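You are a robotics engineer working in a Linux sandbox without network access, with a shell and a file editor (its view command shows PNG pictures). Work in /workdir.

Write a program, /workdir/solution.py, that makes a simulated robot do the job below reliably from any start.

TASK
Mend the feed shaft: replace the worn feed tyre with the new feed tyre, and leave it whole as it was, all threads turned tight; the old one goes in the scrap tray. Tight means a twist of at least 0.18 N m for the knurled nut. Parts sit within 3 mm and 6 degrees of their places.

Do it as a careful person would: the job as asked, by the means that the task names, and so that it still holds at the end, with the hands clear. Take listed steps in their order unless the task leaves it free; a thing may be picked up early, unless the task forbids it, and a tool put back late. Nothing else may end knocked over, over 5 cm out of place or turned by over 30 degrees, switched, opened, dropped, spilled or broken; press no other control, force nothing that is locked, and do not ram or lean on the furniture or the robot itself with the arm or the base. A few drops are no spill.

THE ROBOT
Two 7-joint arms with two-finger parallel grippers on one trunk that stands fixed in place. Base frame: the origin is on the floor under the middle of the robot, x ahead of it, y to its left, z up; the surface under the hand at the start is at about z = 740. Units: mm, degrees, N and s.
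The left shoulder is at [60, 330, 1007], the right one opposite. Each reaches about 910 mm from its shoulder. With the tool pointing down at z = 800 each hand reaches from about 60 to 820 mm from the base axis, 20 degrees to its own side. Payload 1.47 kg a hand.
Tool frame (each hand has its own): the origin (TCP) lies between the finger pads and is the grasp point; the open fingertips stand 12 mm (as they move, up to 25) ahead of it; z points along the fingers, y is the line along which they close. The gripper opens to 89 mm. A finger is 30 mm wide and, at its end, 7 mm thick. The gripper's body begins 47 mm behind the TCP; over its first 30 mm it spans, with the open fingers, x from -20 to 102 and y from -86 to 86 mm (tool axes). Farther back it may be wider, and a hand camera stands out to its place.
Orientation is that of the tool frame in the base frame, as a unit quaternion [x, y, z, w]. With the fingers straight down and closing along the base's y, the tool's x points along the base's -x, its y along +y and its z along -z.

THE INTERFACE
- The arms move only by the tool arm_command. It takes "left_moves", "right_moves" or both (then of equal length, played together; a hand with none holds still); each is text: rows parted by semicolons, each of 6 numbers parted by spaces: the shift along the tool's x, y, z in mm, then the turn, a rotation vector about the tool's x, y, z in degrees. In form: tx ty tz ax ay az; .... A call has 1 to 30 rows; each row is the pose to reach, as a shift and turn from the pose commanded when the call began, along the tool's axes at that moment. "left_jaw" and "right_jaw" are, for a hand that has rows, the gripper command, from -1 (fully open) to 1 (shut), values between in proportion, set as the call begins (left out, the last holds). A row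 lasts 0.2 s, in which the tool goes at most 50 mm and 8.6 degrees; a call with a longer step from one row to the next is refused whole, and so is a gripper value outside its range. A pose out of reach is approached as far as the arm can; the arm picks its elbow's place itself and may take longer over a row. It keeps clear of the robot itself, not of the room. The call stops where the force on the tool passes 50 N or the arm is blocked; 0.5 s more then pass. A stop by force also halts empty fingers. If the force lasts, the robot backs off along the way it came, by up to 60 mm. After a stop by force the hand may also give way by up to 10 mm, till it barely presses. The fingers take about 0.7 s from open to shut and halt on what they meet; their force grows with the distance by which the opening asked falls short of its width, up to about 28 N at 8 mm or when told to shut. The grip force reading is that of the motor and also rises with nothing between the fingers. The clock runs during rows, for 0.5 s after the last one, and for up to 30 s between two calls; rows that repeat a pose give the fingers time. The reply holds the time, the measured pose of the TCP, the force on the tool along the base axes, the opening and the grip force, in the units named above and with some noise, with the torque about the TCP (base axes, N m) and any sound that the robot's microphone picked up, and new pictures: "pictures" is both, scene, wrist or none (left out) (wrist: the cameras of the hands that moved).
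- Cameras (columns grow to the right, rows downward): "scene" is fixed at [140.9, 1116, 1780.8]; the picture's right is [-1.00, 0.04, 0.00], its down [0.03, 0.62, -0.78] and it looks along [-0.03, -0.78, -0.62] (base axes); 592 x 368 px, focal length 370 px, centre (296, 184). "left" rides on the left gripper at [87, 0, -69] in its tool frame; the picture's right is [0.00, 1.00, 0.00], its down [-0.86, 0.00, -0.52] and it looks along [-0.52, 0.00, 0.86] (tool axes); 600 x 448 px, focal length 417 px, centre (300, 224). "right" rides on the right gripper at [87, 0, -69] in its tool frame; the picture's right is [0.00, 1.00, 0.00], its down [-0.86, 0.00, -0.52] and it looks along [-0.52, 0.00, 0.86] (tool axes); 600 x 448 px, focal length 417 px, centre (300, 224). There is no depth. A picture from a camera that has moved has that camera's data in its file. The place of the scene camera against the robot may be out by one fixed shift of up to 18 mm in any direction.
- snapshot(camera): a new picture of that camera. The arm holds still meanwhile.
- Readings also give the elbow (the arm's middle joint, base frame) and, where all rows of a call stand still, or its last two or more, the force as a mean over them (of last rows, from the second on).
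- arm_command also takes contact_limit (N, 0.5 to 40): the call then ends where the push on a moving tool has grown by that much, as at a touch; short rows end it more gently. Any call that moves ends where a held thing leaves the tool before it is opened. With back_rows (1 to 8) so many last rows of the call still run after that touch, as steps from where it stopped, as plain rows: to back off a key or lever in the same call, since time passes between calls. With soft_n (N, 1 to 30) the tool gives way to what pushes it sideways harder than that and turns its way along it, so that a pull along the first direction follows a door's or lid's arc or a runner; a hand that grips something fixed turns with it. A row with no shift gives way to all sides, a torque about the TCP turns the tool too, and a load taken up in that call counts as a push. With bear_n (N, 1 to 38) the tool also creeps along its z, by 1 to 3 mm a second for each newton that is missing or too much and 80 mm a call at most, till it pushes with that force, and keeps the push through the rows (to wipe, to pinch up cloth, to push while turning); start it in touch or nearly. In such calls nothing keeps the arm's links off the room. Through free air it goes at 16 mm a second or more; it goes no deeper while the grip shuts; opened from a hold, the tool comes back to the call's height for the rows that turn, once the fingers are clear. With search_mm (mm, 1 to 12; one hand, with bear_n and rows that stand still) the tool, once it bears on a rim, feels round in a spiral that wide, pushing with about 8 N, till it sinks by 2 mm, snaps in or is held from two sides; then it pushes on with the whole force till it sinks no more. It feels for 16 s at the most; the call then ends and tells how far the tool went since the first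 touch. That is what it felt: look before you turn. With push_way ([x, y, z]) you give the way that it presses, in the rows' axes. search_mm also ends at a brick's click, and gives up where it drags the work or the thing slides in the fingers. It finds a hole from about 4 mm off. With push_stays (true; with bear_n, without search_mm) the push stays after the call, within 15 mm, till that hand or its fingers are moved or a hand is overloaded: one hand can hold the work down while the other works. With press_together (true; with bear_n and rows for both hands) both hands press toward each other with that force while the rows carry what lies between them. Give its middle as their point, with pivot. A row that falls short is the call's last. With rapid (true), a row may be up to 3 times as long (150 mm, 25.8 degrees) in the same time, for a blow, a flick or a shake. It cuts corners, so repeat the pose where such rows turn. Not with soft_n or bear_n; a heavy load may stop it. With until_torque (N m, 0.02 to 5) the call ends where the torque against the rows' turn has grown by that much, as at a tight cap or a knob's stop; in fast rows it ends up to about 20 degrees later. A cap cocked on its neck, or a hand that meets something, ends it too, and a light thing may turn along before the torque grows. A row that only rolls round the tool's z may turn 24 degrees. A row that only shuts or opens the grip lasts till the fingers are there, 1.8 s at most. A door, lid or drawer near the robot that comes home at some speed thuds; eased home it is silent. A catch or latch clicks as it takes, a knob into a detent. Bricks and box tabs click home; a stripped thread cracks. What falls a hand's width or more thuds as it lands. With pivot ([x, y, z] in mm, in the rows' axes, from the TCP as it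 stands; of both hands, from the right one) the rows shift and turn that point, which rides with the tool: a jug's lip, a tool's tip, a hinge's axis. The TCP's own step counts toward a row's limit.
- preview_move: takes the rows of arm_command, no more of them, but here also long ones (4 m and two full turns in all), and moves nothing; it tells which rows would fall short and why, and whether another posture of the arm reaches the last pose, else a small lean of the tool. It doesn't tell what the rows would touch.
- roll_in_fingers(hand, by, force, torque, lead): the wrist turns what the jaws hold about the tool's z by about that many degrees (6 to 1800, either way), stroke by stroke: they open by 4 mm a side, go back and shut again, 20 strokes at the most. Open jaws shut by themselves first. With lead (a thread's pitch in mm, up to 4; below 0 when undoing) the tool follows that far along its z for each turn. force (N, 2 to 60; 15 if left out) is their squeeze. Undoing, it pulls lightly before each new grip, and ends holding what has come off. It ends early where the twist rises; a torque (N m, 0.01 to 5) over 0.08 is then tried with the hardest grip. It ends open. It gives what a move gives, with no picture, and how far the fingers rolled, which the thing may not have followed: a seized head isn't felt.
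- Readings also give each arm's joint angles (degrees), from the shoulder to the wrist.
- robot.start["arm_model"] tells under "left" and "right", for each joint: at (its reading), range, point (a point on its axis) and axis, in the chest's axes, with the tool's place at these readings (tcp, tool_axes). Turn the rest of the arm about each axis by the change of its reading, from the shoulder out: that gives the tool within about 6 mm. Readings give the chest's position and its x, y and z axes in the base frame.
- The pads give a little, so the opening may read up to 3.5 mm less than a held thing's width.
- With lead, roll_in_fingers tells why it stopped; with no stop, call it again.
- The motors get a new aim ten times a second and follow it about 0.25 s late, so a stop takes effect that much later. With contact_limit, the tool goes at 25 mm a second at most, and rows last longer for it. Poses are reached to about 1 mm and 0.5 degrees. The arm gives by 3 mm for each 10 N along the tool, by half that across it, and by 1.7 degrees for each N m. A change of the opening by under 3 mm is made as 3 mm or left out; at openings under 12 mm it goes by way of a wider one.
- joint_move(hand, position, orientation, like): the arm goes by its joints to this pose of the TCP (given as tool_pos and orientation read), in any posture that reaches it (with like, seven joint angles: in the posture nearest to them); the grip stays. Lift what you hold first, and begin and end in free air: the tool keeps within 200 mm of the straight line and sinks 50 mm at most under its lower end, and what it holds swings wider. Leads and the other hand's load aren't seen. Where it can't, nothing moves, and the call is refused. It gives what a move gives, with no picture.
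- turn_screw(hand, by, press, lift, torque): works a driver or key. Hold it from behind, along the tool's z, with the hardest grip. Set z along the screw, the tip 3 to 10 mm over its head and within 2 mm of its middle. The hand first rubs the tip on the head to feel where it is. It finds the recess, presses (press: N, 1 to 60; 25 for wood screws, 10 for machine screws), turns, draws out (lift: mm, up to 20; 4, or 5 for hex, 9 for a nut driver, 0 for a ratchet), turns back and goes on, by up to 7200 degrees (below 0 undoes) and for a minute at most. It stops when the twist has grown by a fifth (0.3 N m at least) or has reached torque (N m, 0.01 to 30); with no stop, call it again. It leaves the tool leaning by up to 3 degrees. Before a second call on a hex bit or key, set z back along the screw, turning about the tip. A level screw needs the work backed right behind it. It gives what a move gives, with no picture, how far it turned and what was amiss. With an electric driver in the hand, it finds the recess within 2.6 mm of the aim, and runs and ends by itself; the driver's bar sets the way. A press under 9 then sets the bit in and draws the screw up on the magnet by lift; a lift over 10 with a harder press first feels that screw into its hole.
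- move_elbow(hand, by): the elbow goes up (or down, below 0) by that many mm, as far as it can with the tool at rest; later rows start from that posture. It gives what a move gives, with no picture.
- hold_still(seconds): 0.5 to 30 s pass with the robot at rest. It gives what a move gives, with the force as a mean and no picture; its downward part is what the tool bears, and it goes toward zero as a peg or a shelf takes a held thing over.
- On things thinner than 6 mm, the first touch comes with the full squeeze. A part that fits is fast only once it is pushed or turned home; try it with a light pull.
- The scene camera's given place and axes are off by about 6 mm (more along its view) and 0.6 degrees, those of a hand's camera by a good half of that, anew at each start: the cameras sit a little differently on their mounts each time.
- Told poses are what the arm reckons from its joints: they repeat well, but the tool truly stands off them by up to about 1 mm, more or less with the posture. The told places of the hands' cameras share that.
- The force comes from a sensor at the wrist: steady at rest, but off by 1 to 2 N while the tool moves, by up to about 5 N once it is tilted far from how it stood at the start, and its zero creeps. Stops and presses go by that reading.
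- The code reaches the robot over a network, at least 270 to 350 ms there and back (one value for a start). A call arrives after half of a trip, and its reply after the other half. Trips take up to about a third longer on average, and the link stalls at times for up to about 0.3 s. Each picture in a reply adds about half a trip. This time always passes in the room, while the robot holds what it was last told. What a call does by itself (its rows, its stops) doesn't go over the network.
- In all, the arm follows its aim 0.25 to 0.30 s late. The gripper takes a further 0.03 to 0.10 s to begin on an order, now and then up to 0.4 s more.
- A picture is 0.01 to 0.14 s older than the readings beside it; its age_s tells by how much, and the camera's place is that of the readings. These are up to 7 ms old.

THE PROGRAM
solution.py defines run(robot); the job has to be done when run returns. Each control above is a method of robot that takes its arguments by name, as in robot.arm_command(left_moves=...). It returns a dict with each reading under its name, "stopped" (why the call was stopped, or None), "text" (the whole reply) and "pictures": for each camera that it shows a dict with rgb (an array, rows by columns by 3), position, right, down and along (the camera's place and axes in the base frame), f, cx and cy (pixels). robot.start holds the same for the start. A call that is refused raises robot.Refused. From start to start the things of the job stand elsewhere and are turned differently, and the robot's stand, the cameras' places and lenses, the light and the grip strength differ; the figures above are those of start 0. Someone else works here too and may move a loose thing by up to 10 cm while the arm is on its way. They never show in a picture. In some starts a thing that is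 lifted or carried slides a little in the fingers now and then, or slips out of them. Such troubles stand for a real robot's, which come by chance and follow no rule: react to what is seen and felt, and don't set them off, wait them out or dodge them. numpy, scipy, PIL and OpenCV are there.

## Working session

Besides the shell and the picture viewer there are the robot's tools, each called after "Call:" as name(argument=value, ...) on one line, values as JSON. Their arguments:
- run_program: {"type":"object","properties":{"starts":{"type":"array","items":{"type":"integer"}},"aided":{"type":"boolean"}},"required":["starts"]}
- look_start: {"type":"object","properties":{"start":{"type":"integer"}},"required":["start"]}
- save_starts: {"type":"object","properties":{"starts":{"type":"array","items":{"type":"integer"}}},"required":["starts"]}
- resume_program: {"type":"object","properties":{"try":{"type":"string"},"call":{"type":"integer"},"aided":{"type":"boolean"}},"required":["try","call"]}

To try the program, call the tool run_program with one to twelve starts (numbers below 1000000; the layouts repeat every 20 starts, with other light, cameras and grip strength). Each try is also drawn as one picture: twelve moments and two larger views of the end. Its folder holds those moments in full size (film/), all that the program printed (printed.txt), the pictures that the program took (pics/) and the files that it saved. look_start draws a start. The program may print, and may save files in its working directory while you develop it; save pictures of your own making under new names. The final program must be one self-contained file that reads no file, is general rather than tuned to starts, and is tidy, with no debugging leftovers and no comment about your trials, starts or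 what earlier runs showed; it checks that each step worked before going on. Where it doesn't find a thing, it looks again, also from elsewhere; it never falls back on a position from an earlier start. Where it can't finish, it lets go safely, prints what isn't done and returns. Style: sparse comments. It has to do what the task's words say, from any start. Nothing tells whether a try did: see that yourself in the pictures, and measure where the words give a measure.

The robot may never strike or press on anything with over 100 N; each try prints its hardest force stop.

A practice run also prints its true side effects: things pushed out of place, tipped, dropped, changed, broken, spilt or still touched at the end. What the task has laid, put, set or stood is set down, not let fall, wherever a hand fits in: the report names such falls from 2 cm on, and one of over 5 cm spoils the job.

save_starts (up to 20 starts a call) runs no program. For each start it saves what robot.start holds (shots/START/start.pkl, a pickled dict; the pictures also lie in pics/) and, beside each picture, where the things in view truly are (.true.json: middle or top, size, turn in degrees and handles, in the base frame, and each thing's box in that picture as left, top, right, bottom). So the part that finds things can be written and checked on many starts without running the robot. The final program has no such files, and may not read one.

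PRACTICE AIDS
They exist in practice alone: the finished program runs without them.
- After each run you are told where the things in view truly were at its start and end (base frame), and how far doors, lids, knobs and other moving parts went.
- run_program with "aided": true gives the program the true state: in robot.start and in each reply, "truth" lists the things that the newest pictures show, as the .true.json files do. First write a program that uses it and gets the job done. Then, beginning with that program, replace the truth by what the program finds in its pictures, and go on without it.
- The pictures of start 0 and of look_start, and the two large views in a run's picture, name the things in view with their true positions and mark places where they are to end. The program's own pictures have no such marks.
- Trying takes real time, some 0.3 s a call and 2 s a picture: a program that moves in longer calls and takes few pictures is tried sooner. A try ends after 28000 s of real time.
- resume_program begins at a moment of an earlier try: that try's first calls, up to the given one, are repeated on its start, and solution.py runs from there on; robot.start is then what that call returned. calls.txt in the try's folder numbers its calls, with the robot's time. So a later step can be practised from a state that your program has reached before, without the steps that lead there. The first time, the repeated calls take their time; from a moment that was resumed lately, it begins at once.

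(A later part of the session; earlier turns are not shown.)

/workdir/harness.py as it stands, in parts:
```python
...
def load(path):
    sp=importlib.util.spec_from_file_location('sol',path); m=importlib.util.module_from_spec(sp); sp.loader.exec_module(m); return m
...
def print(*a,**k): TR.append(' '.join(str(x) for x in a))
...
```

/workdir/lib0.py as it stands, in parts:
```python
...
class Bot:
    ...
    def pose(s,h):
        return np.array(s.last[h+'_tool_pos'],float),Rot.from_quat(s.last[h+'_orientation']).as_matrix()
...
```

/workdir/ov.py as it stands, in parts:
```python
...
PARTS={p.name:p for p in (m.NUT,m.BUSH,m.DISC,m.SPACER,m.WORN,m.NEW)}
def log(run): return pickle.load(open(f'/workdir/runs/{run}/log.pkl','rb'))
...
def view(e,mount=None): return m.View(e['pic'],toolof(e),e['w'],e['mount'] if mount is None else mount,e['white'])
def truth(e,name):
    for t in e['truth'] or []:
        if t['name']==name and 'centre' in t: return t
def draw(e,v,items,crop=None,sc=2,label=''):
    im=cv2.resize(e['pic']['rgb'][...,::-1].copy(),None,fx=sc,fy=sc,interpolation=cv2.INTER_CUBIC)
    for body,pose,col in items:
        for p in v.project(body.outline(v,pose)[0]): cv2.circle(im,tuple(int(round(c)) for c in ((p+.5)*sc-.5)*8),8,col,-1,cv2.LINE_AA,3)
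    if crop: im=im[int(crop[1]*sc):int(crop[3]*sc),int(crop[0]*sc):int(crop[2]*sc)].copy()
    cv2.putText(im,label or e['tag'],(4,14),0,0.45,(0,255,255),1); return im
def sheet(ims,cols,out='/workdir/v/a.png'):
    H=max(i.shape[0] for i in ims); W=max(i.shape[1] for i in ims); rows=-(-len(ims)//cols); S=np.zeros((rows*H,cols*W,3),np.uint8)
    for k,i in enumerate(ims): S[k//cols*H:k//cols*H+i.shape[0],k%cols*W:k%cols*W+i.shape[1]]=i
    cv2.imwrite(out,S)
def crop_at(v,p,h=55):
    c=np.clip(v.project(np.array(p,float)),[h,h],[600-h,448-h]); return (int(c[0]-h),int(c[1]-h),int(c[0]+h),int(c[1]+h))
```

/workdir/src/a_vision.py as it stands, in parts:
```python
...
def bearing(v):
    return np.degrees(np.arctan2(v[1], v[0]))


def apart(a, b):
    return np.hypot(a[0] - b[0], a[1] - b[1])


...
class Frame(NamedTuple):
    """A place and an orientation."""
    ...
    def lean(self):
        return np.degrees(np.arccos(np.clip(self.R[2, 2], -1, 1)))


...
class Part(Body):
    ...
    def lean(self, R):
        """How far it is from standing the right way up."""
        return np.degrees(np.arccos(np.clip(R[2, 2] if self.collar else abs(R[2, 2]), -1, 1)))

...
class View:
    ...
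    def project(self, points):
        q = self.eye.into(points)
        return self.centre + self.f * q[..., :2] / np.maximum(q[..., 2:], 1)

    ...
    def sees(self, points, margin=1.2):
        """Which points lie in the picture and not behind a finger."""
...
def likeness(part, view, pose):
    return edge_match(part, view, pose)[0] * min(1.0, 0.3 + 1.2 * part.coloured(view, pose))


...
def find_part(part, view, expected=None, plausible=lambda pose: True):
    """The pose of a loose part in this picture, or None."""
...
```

Call:
run_program(starts=[1,4,7,10,11,12,13,14], aided=true)

```text
start 1: the program ran to its end; ended at 741 s after 349 calls; force stops 0; side effects: fs worn was dropped, not set down; picture: runs/015_start1/film.png
truly, at the start (base frame, mm): drive gear middle [505.0, -110.0, 774.0], turned -90.0 degrees; new feed tyre middle [525.0, 117.0, 752.0], turned 108.0 degrees; long spacer middle [505.0, -110.0, 831.0], turned -90.0 degrees; guide disc middle [505.0, -110.0, 850.0], turned -90.0 degrees; brass bush middle [505.0, -110.0, 864.0], turned -90.0 degrees; knurled nut middle [505.0, -110.0, 879.0], turned -90.0 degrees; worn feed tyre middle [505.0, -110.0, 806.0], turned -90.0 degrees; scrap tray inside top [594.0, -265.0, 743.0], turned -95.0 degrees; shaft holder middle [505.0, -110.0, 813.0], turned -90.0 degrees; scrap tray middle [594.0, -265.0, 754.0], turned -95.0 degrees
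truly, at the end (base frame, mm): drive gear middle [505.0, -110.0, 774.0], turned -91.0 degrees; short spacer middle [505.0, -111.0, 787.0], turned -92.0 degrees; new feed tyre middle [525.0, 117.0, 752.0], turned 108.0 degrees; long spacer middle [477.0, 127.0, 748.0], turned -139.0 degrees; guide disc middle [345.0, 22.0, 746.0], turned 122.0 degrees; brass bush middle [544.0, -85.0, 769.0], turned 61.0 degrees; knurled nut middle [399.0, 39.0, 747.0], turned 60.0 degrees; worn feed tyre middle [510.0, -187.0, 760.0], turned 11.0 degrees; scrap tray inside top [594.0, -265.0, 743.0], turned -95.0 degrees
[63 t130] DROP knurled nut from [  3.  75. 115.] lean 0.0 -> (array([-106.,  149.,    7.]), 180, 132)
[63 t130] setback: the knurled nut slipped out of the fingers
[100 t208] DROP brass bush from [  3.  49. 127.] lean 0.0 -> (array([39., 25., 29.]), 0, 43)
[100 t208] setback: the brass bush slipped out of the fingers
[124 t246] DROP guide disc from [ -4.  43. 164.] lean -15.0 -> (array([-161.,  132.,    6.]), 0, 181)
[124 t246] setback: the guide disc slipped out of the fingers
[150 t289] DROP long spacer from [ -3.  23. 180.] lean -15.0 -> (array([-28., 237.,   8.]), 90, 215)
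[150 t289] setback: the long spacer slipped out of the fingers
[173 t331] DROP worn feed tyre from [ 29. -47. 142.] lean 0.0 -> (array([  5., -77.,  20.]), 90, 38)
[173 t331] setback: the worn feed tyre slipped out of the fingers
[190 t367] setback: neither hand can get at the worn feed tyre
[200 t395] setback: neither hand can get at the worn feed tyre
[208 t415] setback: neither hand can get at the worn feed tyre
[216 t438] setback: neither hand can get at the worn feed tyre
[246 t507] setback: the worn feed tyre is nowhere to be seen
[289 t602] setback: the worn feed tyre is no longer where it was
[338 t735] setback: the worn feed tyre isn't seen clearly
[339 t741] not done: put the worn feed tyre in the scrap tray; fit the new feed tyre; fit the long spacer; fit the guide disc; fit the brass bush; screw the knurled nut on tight
real 849 s, sim 741 s, 339 calls

start 4: the program ran to its end; ended at 644 s after 250 calls; force stops 0; side effects: fs nut on the floor; picture: runs/015_start4/film.png
truly, at the start (base frame, mm): drive gear middle [555.0, -60.0, 774.0], turned -90.0 degrees; new feed tyre middle [537.0, 145.0, 752.0], turned 96.0 degrees; long spacer middle [555.0, -60.0, 831.0], turned -90.0 degrees; guide disc middle [555.0, -60.0, 850.0], turned -90.0 degrees; brass bush middle [555.0, -60.0, 864.0], turned -90.0 degrees; knurled nut middle [555.0, -60.0, 879.0], turned -90.0 degrees; worn feed tyre middle [555.0, -60.0, 806.0], turned -90.0 degrees; scrap tray inside top [670.0, -212.0, 743.0], turned -89.0 degrees; shaft holder middle [555.0, -60.0, 813.0], turned -90.0 degrees; folder parts board middle [643.0, 359.0, 744.0], turned -90.0 degrees
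truly, at the end (base frame, mm): 
[62 t125] DROP knurled nut from [ -4. -28. 173.] lean -15.0 -> []
[62 t125] setback: the knurled nut slipped out of the fingers
[83 t170] setback: the knurled nut isn't seen clearly
[107 t246] setback: the knurled nut isn't seen clearly
[141 t349] setback: the knurled nut isn't seen clearly
[166 t417] setback: the knurled nut isn't seen clearly
[188 t470] setback: the knurled nut isn't seen clearly
[220 t552] setback: the knurled nut isn't seen clearly
[247 t637] setback: the knurled nut isn't seen clearly
[248 t644] not done: take off the knurled nut; take off the brass bush; take off the guide disc; take off the long spacer; put the worn feed tyre in the scrap tray; fit the new feed tyre; fit the long spacer; fit the guide disc; fit the brass bush; screw the knurled nut on tight
real 763 s, sim 644 s, 248 calls

start 7: the program ran to its end; ended at 1401 s after 940 calls; force stops 0; side effects: none; picture: runs/015_start7/film.png
truly, at the start (base frame, mm): drive gear middle [505.0, -110.0, 774.0], turned -90.0 degrees; new feed tyre middle [512.0, 81.0, 752.0], turned 107.0 degrees; long spacer middle [505.0, -110.0, 831.0], turned -90.0 degrees; guide disc middle [505.0, -110.0, 850.0], turned -90.0 degrees; brass bush middle [505.0, -110.0, 864.0], turned -90.0 degrees; knurled nut middle [505.0, -110.0, 879.0], turned -90.0 degrees; worn feed tyre middle [505.0, -110.0, 806.0], turned -90.0 degrees; scrap tray inside top [596.0, -283.0, 743.0], turned -93.0 degrees; shaft holder middle [505.0, -110.0, 813.0], turned -90.0 degrees; scrap tray middle [596.0, -283.0, 754.0], turned -93.0 degrees
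truly, at the end (base frame, mm): 
[66 t143] DROP knurled nut from [ 11.  47. 152.] lean -15.0 -> (array([-73.,  50.,   6.]), 0, 84)
[66 t143] setback: the knurled nut slipped out of the fingers
[84 t184] setback: the knurled nut isn't seen clearly
[112 t239] DROP brass bush from [ 17.  66. 122.] lean -15.0 -> (array([-46.,  68.,   9.]), 90, 63)
[112 t239] setback: the brass bush slipped out of the fingers
[141 t298] DROP guide disc from [ 11.  29. 165.] lean 0.0 -> (array([  1., 137.,  15.]), 90, 109)
[141 t298] setback: the guide disc slipped out of the fingers
[164 t339] DROP long spacer from [ -2. -45. 115.] lean 0.0 -> (array([  -5., -161.,    7.]), 90, 116)
[164 t339] setback: the long spacer slipped out of the fingers
[187 t383] DROP worn feed tyre from [ 56. -99. 128.] lean 0.0 -> (array([-22., -83.,  11.]), 0, 80)
[187 t383] setback: the worn feed tyre slipped out of the fingers
[241 t478] DROP new feed tyre from [  2.  49. 111.] lean 0.0 -> (array([ 1., 50., 33.]), 0, 2)
[241 t478] setback: the new feed tyre slipped out of the fingers
[254 t506] setback: neither hand can get at the new feed tyre
[300 t597] DROP long spacer from [ -5. -43. 126.] lean 0.0 -> (array([ -7., -44.,  34.]), 0, 2)
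[300 t597] setback: the long spacer slipped out of the fingers
[313 t623] setback: neither hand can get at the long spacer
[319 t642] setback: neither hand can get at the long spacer
[377 t745] DROP guide disc from [ -1.  19. 165.] lean 0.0 -> []
[377 t745] setback: the guide disc slipped out of the fingers
[395 t779] setback: the fingers met something on the way to the guide disc
[404 t794] setback: the fingers met something on the way to the guide disc
[651 t993] setback: the guide disc won't stand up
[652 t995] setback: the right arm fell short of its aim: out of reach
[713 t1052] setback: the right arm fell short of its aim: out of reach
[815 t1179] setback: the brass bush is no longer where it was
[827 t1200] setback: the brass bush is no longer where it was
[830 t1206] setback: the left arm fell short of its aim: out of reach
[888 t1330] setback: the brass bush is nowhere to be seen
[900 t1352] setback: the brass bush is no longer where it was
[907 t1363] setback: the brass bush is no longer where it was
[914 t1378] setback: the brass bush is no longer where it was
[921 t1393] setback: the brass bush is no longer where it was
[924 t1400] not done: fit the brass bush; screw the knurled nut on tight
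real 1489 s, sim 1400 s, 924 calls

start 10: the program ran to its end; ended at 1138 s after 542 calls; force stops 0; side effects: fs worn was dropped, not set down; picture: runs/015_start10/film.png
truly, at the start (base frame, mm): drive gear middle [605.0, -110.0, 774.0], turned -90.0 degrees; short spacer middle [605.0, -110.0, 787.0], turned -90.0 degrees; new feed tyre middle [651.0, 135.0, 752.0], turned 159.0 degrees; long spacer middle [605.0, -110.0, 831.0], turned -90.0 degrees; guide disc middle [605.0, -110.0, 850.0], turned -90.0 degrees; brass bush middle [605.0, -110.0, 864.0], turned -90.0 degrees; knurled nut middle [605.0, -110.0, 879.0], turned -90.0 degrees; worn feed tyre middle [605.0, -110.0, 806.0], turned -90.0 degrees; scrap tray inside top [730.0, -289.0, 743.0], turned -83.0 degrees
truly, at the end (base frame, mm): drive gear middle [605.0, -110.0, 774.0], turned -88.0 degrees; new feed tyre middle [651.0, 135.0, 752.0], turned 159.0 degrees; guide disc middle [774.0, -71.0, 746.0], turned -83.0 degrees; knurled nut middle [608.0, -70.0, 769.0], turned 63.0 degrees; worn feed tyre middle [788.0, -211.0, 760.0], turned -180.0 degrees; scrap tray inside top [730.0, -290.0, 743.0], turned -84.0 degrees
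[62 t130] DROP knurled nut from [  0.  30. 164.] lean 0.0 -> (array([ 4., 40., 29.]), 0, 11)
[62 t130] setback: the knurled nut slipped out of the fingers
[87 t185] setback: the brass bush slipped out of the fingers
[98 t200] setback: the brass bush slipped out of the fingers
[113 t220] DROP brass bush from [  1.  19. 166.] lean 0.0 -> (array([  4., 102.,  10.]), 90, 83)
[113 t220] setback: the brass bush slipped out of the fingers
[146 t280] setback: the brass bush is nowhere to be seen
[173 t337] DROP guide disc from [ 27.  39. 164.] lean -15.0 -> (array([168.,  38.,   6.]), 180, 141)
[173 t337] setback: the guide disc slipped out of the fingers
[197 t380] DROP long spacer from [ 42.  53. 113.] lean -15.0 -> (array([15., 84.,  8.]), 90, 41)
[197 t380] setback: the long spacer slipped out of the fingers
[199 t388] setback: the right arm fell short of its aim: out of reach
[225 t436] DROP worn feed tyre from [ 24. -29. 182.] lean 20.0 -> (array([ 183., -102.,   20.]), 90, 175)
[225 t436] setback: the worn feed tyre slipped out of the fingers
[255 t509] setback: the left arm fell short of its aim: out of reach
[309 t631] setback: the worn feed tyre is nowhere to be seen
[360 t737] setback: the worn feed tyre isn't seen clearly
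[411 t855] setback: the worn feed tyre is nowhere to be seen
[446 t945] setback: the worn feed tyre isn't seen clearly
[482 t1024] setback: the worn feed tyre is nowhere to be seen
[531 t1134] setback: the worn feed tyre is nowhere to be seen
[532 t1138] not done: put the worn feed tyre in the scrap tray; fit the new feed tyre; fit the long spacer; fit the guide disc; fit the brass bush; screw the knurled nut on tight
real 1234 s, sim 1138 s, 532 calls

start 11: the program ran to its end; ended at 1183 s after 663 calls; force stops 0; side effects: none; picture: runs/015_start11/film.png
truly, at the start (base frame, mm): drive gear middle [505.0, -160.0, 774.0], turned -90.0 degrees; new feed tyre middle [514.0, 26.0, 752.0], turned 157.0 degrees; long spacer middle [505.0, -160.0, 831.0], turned -90.0 degrees; guide disc middle [505.0, -160.0, 850.0], turned -90.0 degrees; brass bush middle [505.0, -160.0, 864.0], turned -90.0 degrees; knurled nut middle [505.0, -160.0, 879.0], turned -90.0 degrees; worn feed tyre middle [505.0, -160.0, 806.0], turned -90.0 degrees; scrap tray inside top [603.0, -322.0, 743.0], turned -98.0 degrees; shaft holder middle [505.0, -160.0, 813.0], turned -90.0 degrees; scrap tray middle [603.0, -322.0, 754.0], turned -98.0 degrees
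truly, at the end (base frame, mm): drive gear middle [505.0, -160.0, 774.0], turned -90.0 degrees; new feed tyre middle [505.0, -160.0, 806.0], turned 91.0 degrees; worn feed tyre middle [603.0, -322.0, 756.0], turned 96.0 degrees; shaft holder middle [505.0, -160.0, 813.0], turned -90.0 degrees; scrap tray middle [603.0, -322.0, 754.0], turned -98.0 degrees
array([170.,   7.,   9.]), 90, 154)
[122 t258] setback: the brass bush slipped out of the fingers
[152 t318] DROP guide disc from [ 19.  33. 172.] lean 20.0 -> (array([193.,  91.,  15.]), 90, 184)
[152 t318] setback: the guide disc slipped out of the fingers
[176 t361] DROP long spacer from [ 15.  35. 157.] lean 8.0 -> (array([192.,  18.,   9.]), 80, 177)
[176 t361] setback: the long spacer slipped out of the fingers
[205 t413] setback: the long spacer is nowhere to be seen
[230 t460] DROP worn feed tyre from [ 58. -96. 156.] lean -15.0 -> []
[230 t460] setback: the worn feed tyre slipped out of the fingers
[251 t492] setback: the worn feed tyre slipped out of the fingers
[305 t583] DROP new feed tyre from [ -2.  55. 117.] lean -15.0 -> (array([-23.,  82.,  19.]), 90, 34)
[305 t583] setback: the new feed tyre slipped out of the fingers
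[356 t672] setback: the fingers met something on the way to the long spacer
[390 t729] DROP long spacer from [ 33.  34. 135.] lean 20.0 -> (array([98., 61.,  7.]), 90, 71)
[390 t729] setback: the long spacer slipped out of the fingers
[481 t878] DROP guide disc from [ 27.  39. 154.] lean 0.0 -> (array([26., 39., 27.]), 180, 1)
[481 t878] setback: the guide disc slipped out of the fingers
[494 t904] setback: neither hand can get at the guide disc
[536 t973] setback: the brass bush is no longer where it was
[575 t1053] setback: the brass bush is nowhere to be seen
[587 t1072] setback: the brass bush is no longer where it was
[595 t1083] setback: the brass bush is no longer where it was
[602 t1095] setback: the brass bush is no longer where it was
[609 t1106] setback: the brass bush is no longer where it was
[612 t1112] setback: the right arm fell short of its aim: out of reach
[639 t1171] setback: the right arm fell short of its aim: out of reach
[640 t1174] setback: the right arm fell short of its aim: out of reach
[641 t1176] setback: the right arm fell short of its aim: out of reach
[642 t1177] setback: the right arm fell short of its aim: out of reach
[643 t1178] setback: the right arm fell short of its aim: out of reach
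[644 t1179] setback: the right arm fell short of its aim: out of reach
[645 t1181] setback: the right arm fell short of its aim: out of reach
[646 t1182] setback: the right arm fell short of its aim: out of reach
[647 t1183] setback: the right arm fell short of its aim: out of reach
[647 t1183] not done: fit the brass bush; screw the knurled nut on tight; clear the hands
real 1284 s, sim 1183 s, 647 calls

start 12: the program ran to its end; ended at 606 s after 305 calls; force stops 0; side effects: none; picture: runs/015_start12/film.png
truly, at the start (base frame, mm): drive gear middle [455.0, -10.0, 774.0], turned -90.0 degrees; new feed tyre middle [443.0, 133.0, 752.0], turned -4.0 degrees; long spacer middle [455.0, -10.0, 831.0], turned -90.0 degrees; guide disc middle [455.0, -10.0, 850.0], turned -90.0 degrees; brass bush middle [455.0, -10.0, 864.0], turned -90.0 degrees; knurled nut middle [455.0, -10.0, 879.0], turned -90.0 degrees; worn feed tyre middle [455.0, -10.0, 806.0], turned -90.0 degrees; scrap tray inside top [546.0, -168.0, 743.0], turned -102.0 degrees; shaft holder middle [455.0, -10.0, 813.0], turned -90.0 degrees; scrap tray middle [546.0, -168.0, 754.0], turned -102.0 degrees
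truly, at the end (base frame, mm): drive gear middle [455.0, -11.0, 774.0], turned -90.0 degrees; new feed tyre middle [455.0, -10.0, 806.0], turned 45.0 degrees; long spacer middle [413.0, -87.0, 748.0], turned 106.0 degrees; guide disc middle [457.0, -97.0, 746.0], turned -95.0 degrees; brass bush middle [482.0, 32.0, 769.0], turned -86.0 degrees
[62 t124] DROP knurled nut from [ 30.  41. 165.] lean 8.0 -> []
[62 t124] setback: the knurled nut slipped out of the fingers
[93 t190] DROP brass bush from [ 28.  43. 140.] lean 0.0 -> (array([29., 42., 28.]), 0, 2)
[93 t190] setback: the brass bush slipped out of the fingers
[117 t229] DROP guide disc from [ -4. -77. 109.] lean 8.0 -> []
[117 t229] setback: the guide disc slipped out of the fingers
[141 t270] DROP long spacer from [ -5. -63. 112.] lean 8.0 -> (array([-41., -78.,   7.]), 90, 39)
[141 t270] setback: the long spacer slipped out of the fingers
[165 t314] DROP worn feed tyre from [ 26. -33. 182.] lean 20.0 -> []
[165 t314] setback: the worn feed tyre slipped out of the fingers
[201 t378] DROP new feed tyre from [ -4.  44. 157.] lean 0.0 -> (array([-3., 47., 33.]), 0, 3)
[201 t378] setback: the new feed tyre slipped out of the fingers
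[216 t411] setback: neither hand can get at the new feed tyre
[250 t474] setback: neither hand can get at the long spacer
[256 t493] setback: neither hand can get at the long spacer
[262 t512] setback: neither hand can get at the long spacer
[268 t530] setback: neither hand can get at the long spacer
[274 t546] setback: neither hand can get at the long spacer
[280 t563] setback: neither hand can get at the long spacer
[286 t581] setback: neither hand can get at the long spacer
[292 t600] setback: neither hand can get at the long spacer
[293 t606] not done: fit the long spacer; fit the guide disc; fit the brass bush; screw the knurled nut on tight
real 766 s, sim 606 s, 293 calls

start 13: the program ran to its end; ended at 536 s after 256 calls; force stops 0; side effects: fs bush is still touched; fs worn was dropped, not set down; picture: runs/015_start13/film.png
truly, at the start (base frame, mm): drive gear middle [505.0, -60.0, 774.0], turned -90.0 degrees; new feed tyre middle [493.0, 73.0, 752.0], turned -173.0 degrees; long spacer middle [505.0, -60.0, 831.0], turned -90.0 degrees; guide disc middle [505.0, -60.0, 850.0], turned -90.0 degrees; brass bush middle [505.0, -60.0, 864.0], turned -90.0 degrees; knurled nut middle [505.0, -60.0, 879.0], turned -90.0 degrees; worn feed tyre middle [505.0, -60.0, 806.0], turned -90.0 degrees; scrap tray inside top [580.0, -240.0, 743.0], turned -97.0 degrees; scrap tray middle [580.0, -240.0, 754.0], turned -97.0 degrees; shaft holder middle [505.0, -60.0, 813.0], turned -90.0 degrees
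truly, at the end (base frame, mm): drive gear middle [505.0, -60.0, 774.0], turned -90.0 degrees; short spacer middle [504.0, -60.0, 787.0], turned -90.0 degrees; new feed tyre middle [493.0, 73.0, 752.0], turned -173.0 degrees; long spacer middle [488.0, -91.0, 775.0], turned -80.0 degrees; guide disc middle [505.0, -153.0, 746.0], turned 122.0 degrees; knurled nut middle [647.0, -69.0, 747.0], turned 143.0 degrees; worn feed tyre middle [538.0, -134.0, 752.0], turned -109.0 degrees; scrap tray inside top [581.0, -241.0, 743.0], turned -97.0 degrees
[63 t132] DROP knurled nut from [ -2. -23. 165.] lean 0.0 -> (array([142.,  -9.,   6.]), 0, 145)
[63 t132] setback: the knurled nut slipped out of the fingers
[87 t172] DROP brass bush from [-11. -33. 164.] lean -15.0 -> (array([-374.,   95., -594.]), 180, 386)
[87 t172] setback: the brass bush slipped out of the fingers
[123 t239] DROP guide disc from [  0. -18. 173.] lean 8.0 -> (array([ 14., -90.,   5.]), 0, 73)
[123 t239] setback: the guide disc slipped out of the fingers
[146 t279] DROP long spacer from [-16. -31. 156.] lean 0.0 -> (array([-17., -30.,  34.]), 0, 1)
[146 t279] setback: the long spacer slipped out of the fingers
[170 t324] DROP worn feed tyre from [ 41. -85. 132.] lean 20.0 -> (array([ 33., -73.,  11.]), 0, 14)
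[170 t324] setback: the worn feed tyre slipped out of the fingers
[185 t354] setback: neither hand can get at the worn feed tyre
[193 t375] setback: neither hand can get at the worn feed tyre
[201 t397] setback: neither hand can get at the worn feed tyre
[209 t419] setback: neither hand can get at the worn feed tyre
[219 t453] setback: neither hand can get at the worn feed tyre
[233 t494] setback: neither hand can get at the worn feed tyre
[245 t530] setback: neither hand can get at the worn feed tyre
[246 t535] not done: put the worn feed tyre in the scrap tray; fit the new feed tyre; fit the long spacer; fit the guide disc; fit the brass bush; screw the knurled nut on tight
real 831 s, sim 535 s, 246 calls

start 14: the program ran to its end; ended at 913 s after 451 calls; force stops 0; side effects: fs worn on the floor; fs worn was dropped, not set down; picture: runs/015_start14/film.png
truly, at the start (base frame, mm): drive gear middle [555.0, -10.0, 774.0], turned -90.0 degrees; new feed tyre middle [515.0, 149.0, 752.0], turned 160.0 degrees; long spacer middle [555.0, -10.0, 831.0], turned -90.0 degrees; guide disc middle [555.0, -10.0, 850.0], turned -90.0 degrees; brass bush middle [555.0, -10.0, 864.0], turned -90.0 degrees; knurled nut middle [555.0, -10.0, 879.0], turned -90.0 degrees; worn feed tyre middle [555.0, -10.0, 806.0], turned -90.0 degrees; scrap tray inside top [630.0, -163.0, 743.0], turned -89.0 degrees; shaft holder middle [555.0, -10.0, 813.0], turned -90.0 degrees
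truly, at the end (base frame, mm): new feed tyre middle [515.0, 149.0, 752.0], turned 160.0 degrees; long spacer middle [547.0, 355.0, 748.0], turned -9.0 degrees; guide disc middle [552.0, 139.0, 746.0], turned -9.0 degrees; brass bush middle [667.0, 189.0, 750.0], turned -22.0 degrees
[62 t124] DROP knurled nut from [ 18.  26. 174.] lean 20.0 -> (array([32., -3., 32.]), 40, 32)
[62 t124] setback: the knurled nut slipped out of the fingers
[98 t199] DROP brass bush from [ 25.  64. 121.] lean 8.0 -> (array([111., 199.,   9.]), 90, 160)
[98 t199] setback: the brass bush slipped out of the fingers
[125 t252] DROP guide disc from [ 16.  45. 135.] lean 0.0 -> (array([ -4., 149.,   5.]), 0, 106)
[125 t252] setback: the guide disc slipped out of the fingers
[149 t294] DROP long spacer from [ 35.  60. 125.] lean 20.0 -> (array([ -9., 365.,   7.]), 90, 308)
[149 t294] setback: the long spacer slipped out of the fingers
[179 t354] DROP worn feed tyre from [ 40. -84. 111.] lean -15.0 -> (array([   57., -3128.,  -721.]), 90, 3044)
[179 t354] setback: the worn feed tyre slipped out of the fingers
[238 t469] setback: the worn feed tyre is nowhere to be seen
[288 t584] setback: the worn feed tyre isn't seen clearly
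[355 t722] setback: the worn feed tyre isn't seen clearly
[423 t871] setback: the worn feed tyre isn't seen clearly
[438 t905] setback: the right arm fell short of its aim: out of reach
[439 t906] setback: the right arm fell short of its aim: out of reach
[440 t907] setback: the right arm fell short of its aim: out of reach
[441 t913] not done: put the worn feed tyre in the scrap tray; fit the new feed tyre; fit the long spacer; fit the guide disc; fit the brass bush; screw the knurled nut on tight
real 1026 s, sim 913 s, 441 calls
```

```bash
cd /workdir && cat > tr.sh <<'E'
#!/bin/bash
# tr.sh run from to : compact trace
awk -v a=$2 -v b=$3 '$1 ~ /^[0-9]+$/ {n=$1} n>=a && n<=b' runs/$1/trace.txt | sed 's/; the commanded pose.*//; s/ ([ 0-9.]*) / /; s/ Tz [-0-9.]*//; s/  */ /g; s/approached as far as the arm can//' | if [ -z "$4" ]; then sed 's/ q\[[^]]*\]//; s/ F\[[^]]*\]//'; else cat; fi | cut -c1-${5:-170}
E
chmod +x tr.sh; ./tr.sh 015_start10 80 88; echo; ./tr.sh 015_start7 242 254; echo; ./tr.sh 015_start13 176 185
```

```text
 80 look#22 right visit_holder>look_from>look
 * holder [ 605.19 -109.5 740.34] 0.25 [0.71 0.9 ]
 * gap brass bush 0.03 0.68
 81 175.9 r take_off>surround>move [605.2, -109.0, 924.8] w34.4 
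 82 look#23 right take_off>surround>look
 * holder [ 605.31 -109.75 740.34] 0.23 [0.76 0.89]
 83 177.7 r take_off>surround>move [605.3, -109.3, 919.3] w34.4 
 84 180.1 r take_off>surround>move [605.2, -109.8, 884.2] w34.4 
 85 181.7 r take_off>close_on>jaw [605.4, -109.8, 884.3] w19.9 
 86 look#24 right take_off>close_on>look [guide disc [605.0, -110.0, 850.0] tilt 0 yaw -89.0] [brass bush [605.0, -110.0, 864.0] tilt 0 yaw -90.0]
 87 185.3 r strip>take_off>move [605.2, -109.4, 928.0] w0.0 stopped in row 9 (right hand): the held thing left the tool
!!!!!! setback: the brass bush slipped out of the fingers
 88 186.6 r recover>jaw [605.1, -109.5, 927.9] w7.9 

 242 483.9 r recover>jaw [501.1, -57.9, 870.7] w8.0 
 243 485.6 r recover>move [500.3, -57.9, 941.4] w8.0 
 244 487.6 r visit_holder>look_from>move [505.5, -109.8, 941.9] w59.8 
 245 look#71 right visit_holder>look_from>look [new feed tyre [506.0, -60.0, 774.0] tilt 0 yaw 140.0]
 * holder [ 504.94 -110.77 740.77] 179.64 [0.67 0.79]
 * gap new feed tyre -2.13 0.0
 246 491.0 r visit_holder>look_from>move [505.4, -111.1, 941.9] w59.8 
 247 look#72 right visit_holder>look_from>look
 * holder [ 505.26 -110.66 740.77] 179.68 [0.74 0.78]
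 * gap new feed tyre -1.99 0.0
 248 494.1 r locate>look_from>move [505.5, -110.3, 992.0] w70.0 
 249 look#73 right locate>look_from>look
 250 496.7 r locate>look_from>move [513.1, -60.6, 941.7] w70.0 
 251 look#74 right locate>look_from>look
 * located new feed tyre [512.63 -60.93 769.96] 18.45 0.89
 252 501.8 r use>park>move [250.6, -519.2, 1079.0] w70.0 
 253 506.5 l locate>look_from>move [512.9, -59.9, 942.3] w70.0 
 254 look#75 left locate>look_from>look
 * located new feed tyre [510.82 -59.85 770.45] 16.69 0.89
!!!!!! setback: neither hand can get at the new feed tyre

 176 look#50 right visit_holder>look_from>look
 * holder [504.85 -60.52 740.7 ] -179.89 [0.79 0.88]
 * gap worn feed tyre 57.91 0.04
 177 341.0 r locate>look_from>move [505.6, -60.5, 991.9] w70.0 
 178 look#51 right locate>look_from>look
 179 343.4 r locate>look_from>move [541.8, -136.6, 942.3] w70.0 
 180 look#52 right locate>look_from>look
 * located worn feed tyre [ 541.29 -135.99 750.92] 13.72 0.79
 181 345.2 r locate>look_from>move [541.9, -137.0, 942.0] w70.0 
 182 look#53 right locate>look_from>look
 * located worn feed tyre [ 541.82 -135.97 749.55] 13.78 0.79
 183 350.2 r use>park>move [249.6, -518.4, 1080.1] w70.0 
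 184 354.5 l locate>look_from>move [535.2, -129.1, 943.0] w70.0 
 185 look#54 left locate>look_from>look
 * located worn feed tyre [ 542.65 -136.52 749.25] 11.82 0.91
!!!!!! setback: neither hand can get at the worn feed tyre
```

```bash
cd /workdir && nproc && cat > t4.py <<'E'
# loose-part detection over logged views, against the truth
import sys,pickle,time,collections
from ov import *
from multiprocessing import Pool
def job(run):
    cv2.setNumThreads(1); out=[]; seen=set()
    for i,e in enumerate(log(run)):
        if e['pos'][2]<935 or e['held'] or e['holder'] is None or not e['truth'] or not e['mount'].any(): continue
        v=view(e); H=e['holder'][0]
        for name,p in PARTS.items():
            t=truth(e,name)
            if t and (m.apart(t['centre'],H)<6 or t['centre'][2]<700): t=None if t['centre'][2]<700 else 'shaft'
            if t=='shaft' or (t is None and name in e['stack']): continue
            key=(name,tuple(np.round(np.array(e['pos'])/25)),round(m.bearing(v.tool.R[:,1])/20),t and tuple(t['centre']))
            if key in seen or (t is None and name not in('knurled nut','worn feed tyre')): continue
            seen.add(key)
            if t:
                px=v.project(np.array(t['centre'],float))
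                if not v.sees(np.array([t['centre']],float),8)[0] or (px<25).any() or (px>[575,423]).any(): continue
            pose=m.find_part(p,v,None,lambda q:m.apart(q.p,H)>26)
            out.append(dict(run=run,i=i,name=name,t=t and (np.array(t['centre'],float),t.get('tilt')),H=H,dist=t and np.linalg.norm(v.eye.p-t['centre']),pose=pose and (pose.p,pose.R),score=pose and m.likeness(p,v,pose)))
    return out
if __name__=='__main__':
    t0=time.time(); R=sum(Pool(8).map(job,sys.argv[1:]),[]); pickle.dump(R,open('v/t4.pkl','wb'))
    G=collections.defaultdict(list)
    for r in R:
        if r['t'] is None: G[r['name'],'absent',''].append('fp' if r['pose'] else 'ok'); continue
        c,tilt=r['t']; p=PARTS[r['name']]; tl=tilt if p.collar else min(tilt,180-tilt)
        cat=('stand' if tl<5 else 'lie' if abs(tl-90)<5 else 'inv' if tl>175 else 'lean')+('+' if c[2]>763 else '')
        res='miss'
        if r['pose']:
            q=m.Frame(*r['pose']); d=m.apart(q.p,c)
            res='wrong' if d>25 else 'off' if d>5 else 'lean' if abs(p.lean(q.R)-tl)>8 else 'ok'
        r['res']=res; r['cat']=cat; G[r['name'],cat,'near' if r['dist']<330 else 'far'].append(res)
    pickle.dump(R,open('v/t4.pkl','wb'))
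    for k in sorted(G): print(*k,dict(collections.Counter(G[k])))
    print(time.time()-t0)
E
python3 t4.py 015_start{1,4,7,10,11,12,13,14}
```

```text
2
brass bush lie far {'off': 6, 'wrong': 9, 'lean': 1, 'ok': 34, 'miss': 17}
brass bush lie near {'wrong': 10, 'ok': 8, 'miss': 4, 'off': 2, 'lean': 1}
brass bush stand+ far {'wrong': 2, 'off': 8, 'miss': 1}
brass bush stand+ near {'off': 10, 'miss': 2, 'wrong': 1, 'ok': 2}
guide disc lie far {'ok': 5}
guide disc lie near {'ok': 3, 'wrong': 4}
guide disc stand far {'ok': 48, 'miss': 1}
guide disc stand near {'ok': 23, 'lean': 16}
knurled nut absent  {'fp': 58, 'ok': 34}
knurled nut inv far {'lean': 5, 'ok': 6, 'off': 3, 'wrong': 5, 'miss': 2}
knurled nut inv near {'lean': 2, 'wrong': 2, 'miss': 1}
knurled nut lean+ far {'wrong': 13, 'miss': 5}
knurled nut lean+ near {'wrong': 6, 'miss': 2}
knurled nut stand far {'miss': 5, 'wrong': 12, 'lean': 1, 'ok': 5}
knurled nut stand near {'lean': 2, 'ok': 5, 'miss': 1, 'wrong': 3}
knurled nut stand+ far {'wrong': 24, 'ok': 1, 'miss': 3, 'off': 1}
knurled nut stand+ near {'miss': 11, 'wrong': 5}
long spacer lean far {'miss': 5}
long spacer lean near {'ok': 1, 'lean': 1}
long spacer lie far {'ok': 41, 'wrong': 1, 'miss': 1}
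long spacer lie near {'ok': 18}
long spacer stand near {'ok': 2, 'off': 1}
long spacer stand+ far {'miss': 2}
long spacer stand+ near {'off': 12, 'ok': 5, 'lean': 3}
new feed tyre stand far {'ok': 70, 'off': 2}
new feed tyre stand near {'ok': 12, 'off': 1, 'lean': 1}
new feed tyre stand+ near {'off': 4, 'lean': 1}
worn feed tyre absent  {'ok': 64, 'fp': 16}
worn feed tyre lie far {'miss': 5, 'ok': 6, 'wrong': 6}
worn feed tyre lie near {'ok': 11, 'miss': 2, 'wrong': 4}
worn feed tyre stand far {'lean': 5, 'off': 10, 'ok': 3}
worn feed tyre stand near {'ok': 8, 'lean': 13, 'off': 1}
296.91072726249695
```

```bash
cd /workdir && cat > s4.py <<'E'
import sys,functools
from ov import *
R=pickle.load(open('v/t4.pkl','rb')); L=functools.lru_cache(2)(log)
def show(sel,n,where):
    rs=[r for r in R if sel(r)]; rs=[rs[int(k)] for k in np.linspace(0,len(rs)-1,min(n,len(rs)))]; ims=[]
    for r in rs:
        e=L(r['run'])[r['i']]; v=view(e); p=PARTS[r['name']]
        c=r['t'][0] if where=='t' else r['pose'][0]
        items=[(p,m.Frame(*r['pose']),(0,0,255))] if r['pose'] and where!='t' else []
        ims.append(draw(e,v,items,crop_at(v,c,40),2,f"{r['run'][9:]}:{r['i']} {r.get('cat','')} {r['score'] or 0:.2f}"))
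    return ims
if __name__=='__main__':
    ims=show(lambda r:r['name']=='knurled nut' and r['t'] and r['res'] in('miss','wrong','lean'),16,'t')
    ims+=show(lambda r:r['name']=='knurled nut' and r['pose'] and (r['t'] is None or r['res']=='wrong'),16,'p')
    ims+=show(lambda r:r['name']=='worn feed tyre' and r['pose'] and (r['t'] is None or r['res']=='wrong'),4,'p')
    ims+=show(lambda r:r['name'] in('brass bush','guide disc') and r['t'] and r['res']=='wrong',4,'p')
    ims+=show(lambda r:r['name'] in('brass bush','worn feed tyre') and r['t'] and r['res'] in('miss','wrong'),8,'t')
    sheet(ims,8)
E
python3 s4.py
```

```text
(no output)
```

View /workdir/v/a.png

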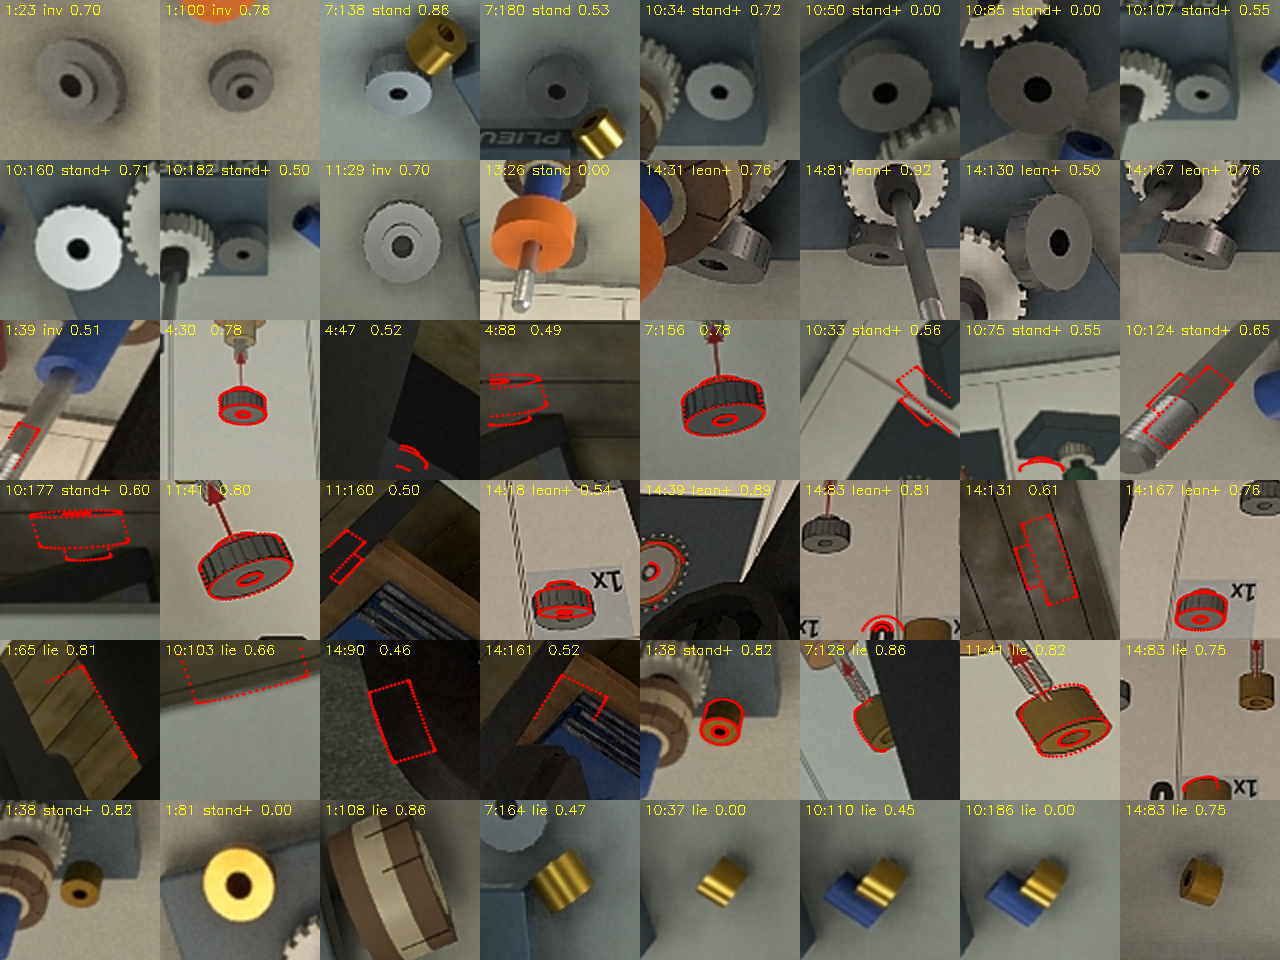

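```bash
cd /workdir && for a in "015_start11 610 613" "015_start11 638 641" "015_start7 652 652" "015_start7 712 713" "015_start7 829 830" "015_start10 198 199" "015_start10 254 255" "015_start14 436 439"; do ./tr.sh $a q 330 | grep -v "^!\|^ \*\|look#" | sed 's/ F\[[^]]*\]//; s/ (1 is at the shoulder)//; s/right hand out of reach,//'; echo; done; ./tr.sh 015_start7 386 425 | grep -v "look#" | cut -c1-150 | head -32
```

```text
 610 1107.8 r recover>jaw [672.8, -147.8, 819.7] w42.8 q[23, 55, 4, 60, -30, 81, -53] 
 611 1110.1 r recover>move [672.6, -148.2, 941.1] w42.8 q[24, 51, 4, 48, -29, 95, -60] 
 612 1111.9 r locate>look_from>move [670.2, -150.2, 941.1] w69.5 q[26, 63, -6, 24, -15, 107, -55]  : row 3 (row 3: the arm is stretched; short by 3.0 mm and 7.0 degrees)
 613 1115.2 r visit_holder>look_from>move [505.6, -160.6, 942.4] w59.6 q[6, 2, 14, 118, 0, 59, -140] 

 638 1168.5 r put_aside>set_down>move [557.0, -66.8, 942.6] w34.9 q[8, 19, 42, 123, 83, -40, -61] 
 639 1171.2 r locate>look_from>move [570.7, -66.3, 942.0] w69.9 q[22, 66, 52, 23, 126, -92, -130]  : row 8 (row 8: joint 6 at its end; short by 5.0 mm and 9.0 degrees)
 640 1174.2 r withdraw>park>move [375.1, -341.3, 1023.7] w69.9 q[-70, 59, 119, 118, 130, -94, -175]  : row 10 (row 10: joint 6, 7 at its end; short by 21.0 mm and 4.0 degrees)
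 641 1175.5 r withdraw>park>move [374.5, -341.9, 1024.7] w69.9 q[-70, 59, 119, 118, 130, -94, -175]  : row 2 (row 2: joint 6, 7 at its end; short by 37.0 mm and 7.0 degrees)

 652 994.8 r locate>look_from>move [548.4, 173.9, 941.9] w70.3 q[51, 67, 18, 21, -44, 96, -82]  : row 2 (row 2: the arm is stretched; short by 3.0 mm and 7.0 degrees)

 712 1050.1 r put_aside>set_down>move [547.6, 177.3, 942.7] w47.9 q[54, 53, 2, 45, -32, 82, -84] 
 713 1051.6 r locate>look_from>move [541.8, 171.8, 941.5] w70.0 q[55, 64, 0, 24, -25, 94, -81]  : row 2 (row 2: the arm is stretched; short by 1.0 mm and 4.0 degrees)

 829 1204.3 l recover>move [827.3, 25.9, 941.9] w42.7 q[26, 67, -11, 28, 4, 55, -167] 
 830 1206.2 l locate>look_from>move [778.5, 44.9, 941.4] w70.0 q[29, 67, -17, 22, 2, 74, -138] left hand out of reach, : row 5 (row 5: the arm is stretched; short by 11.0 mm and 7.0 degrees)

 198 386.4 r recover>jaw [650.7, -57.5, 871.1] w7.9 q[4, 65, 47, 42, -30, 94, -130] 
 199 388.1 r recover>move [649.0, -58.0, 926.7] w7.9 q[13, 67, 44, 21, -29, 107, -134]  : row 4 (row 4: the arm is stretched; short by 16.0 mm and 0.0 degrees)

 254 503.4 r use>park>move [249.7, -519.8, 1080.2] w88.8 q[33, -67, -37, 129, -36, 108, -91] 
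 255 508.8 l locate>look_from>move [152.8, -217.7, 958.0] w70.0 q[50, 19, 34, 96, -12, 67, -118] left hand out of reach, : row 18 (row 18: the arm would meet the other arm; short by 23.0 mm and 3.0 degrees)

 436 902.7 r sweep>look_from>move [502.7, 158.1, 1031.8] w88.9 q[-116, -53, 129, 34, 39, 101, -143] 
 438 904.8 r look_from>refold>move [502.2, 157.1, 1046.2] w88.9 q[-123, -57, 132, 20, 40, 107, -139]  : row 1 (row 1: the arm is stretched; short by 15.0 mm and 0.0 degrees)
 439 905.9 r look_from>refold>move [502.1, 156.8, 1048.1] w88.9 q[-123, -57, 132, 21, 40, 107, -139]  : row 1 (row 1: the arm is stretched; short by 12.0 mm and 0.0 degrees)

 386 762.5 r sweep>look_from>move [270.8, 7.1, 1030.9] w88.9 
 388 766.8 r use>park>move [249.0, -519.8, 1079.3] w88.9 
 389 771.1 l locate>look_from>move [673.5, 191.5, 943.6] w70.0 
 * located guide disc [671.79 194.39 746.5 ] 0.0 1.0
 * shift Grasp(point=array([ 0. , 0. , 19.84]), yaw=np.float64(27.501735292729762), tilt=0.0, width=33.4)
 392 774.9 l shift>pick>move [671.7, 194.3, 806.5] w47.9 
 * close guide disc [671.89 194.85 746.5 ] 0.0 0.99 1.0
 394 776.5 l shift>pick>move [672.3, 195.5, 794.2] w47.9 
 395 778.9 l shift>pick>move [672.2, 194.2, 770.8] w47.9 TOUCH row 6 (
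!!!!!! setback: the fingers met something on the way to the guide disc
 396 780.2 l recover>jaw [672.1, 194.6, 770.9] w55.6 
 397 782.9 l recover>move [671.5, 194.8, 941.6] w56.0 
 398 785.6 l locate>look_from>move [672.1, 194.1, 941.0] w70.0 
 * located guide disc [671.43 194.78 746.5 ] 0.0 1.0
 * shift Grasp(point=array([ 0. , 0. , 19.84]), yaw=np.float64(27.529971418930074), tilt=0.0, width=33.4)
 401 790.3 l shift>pick>move [670.9, 194.9, 805.4] w47.9 
 * close guide disc [671.81 194.81 746.5 ] 0.0 0.99 1.0
 403 792.1 l shift>pick>move [671.5, 195.0, 794.1] w47.9 
 404 794.3 l shift>pick>move [671.5, 194.9, 771.0] w47.9 TOUCH row 6 (
!!!!!! setback: the fingers met something on the way to the guide disc
 405 795.6 l recover>jaw [671.5, 195.1, 770.9] w56.0 
 406 798.4 l recover>move [671.5, 194.7, 941.0] w56.0 
 407 801.0 l locate>look_from>move [672.2, 195.0, 941.7] w70.0 
 * located guide disc [671.43 194.53 746.5 ] 0.0 1.0
 * shift Grasp(point=array([ 0. , 0. , 19.84]), yaw=np.float64(67.50763015806626), tilt=0.0, width=33.4)
 410 804.5 l shift>pick>move [671.9, 194.4, 805.5] w46.9 
 * close guide disc [671.32 195.1 746.5 ] 0.0 0.99 1.0
 412 806.9 l shift>pick>move [671.1, 195.4, 792.7] w46.9 
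 413 809.1 l shift>pick>move [670.6, 195.6, 765.6] w46.9 
 414 810.7 l pick>close_on>jaw [670.7, 195.5, 766.1] w32.9 
 * in hand guide disc [ 0.85 1.2 18.4 ] [ 1.1 0.09 -1.2 ] 0.16 0.92
 417 814.0 l put_aside>carry>move [570.0, 175.1, 800.3] w32.9 
```

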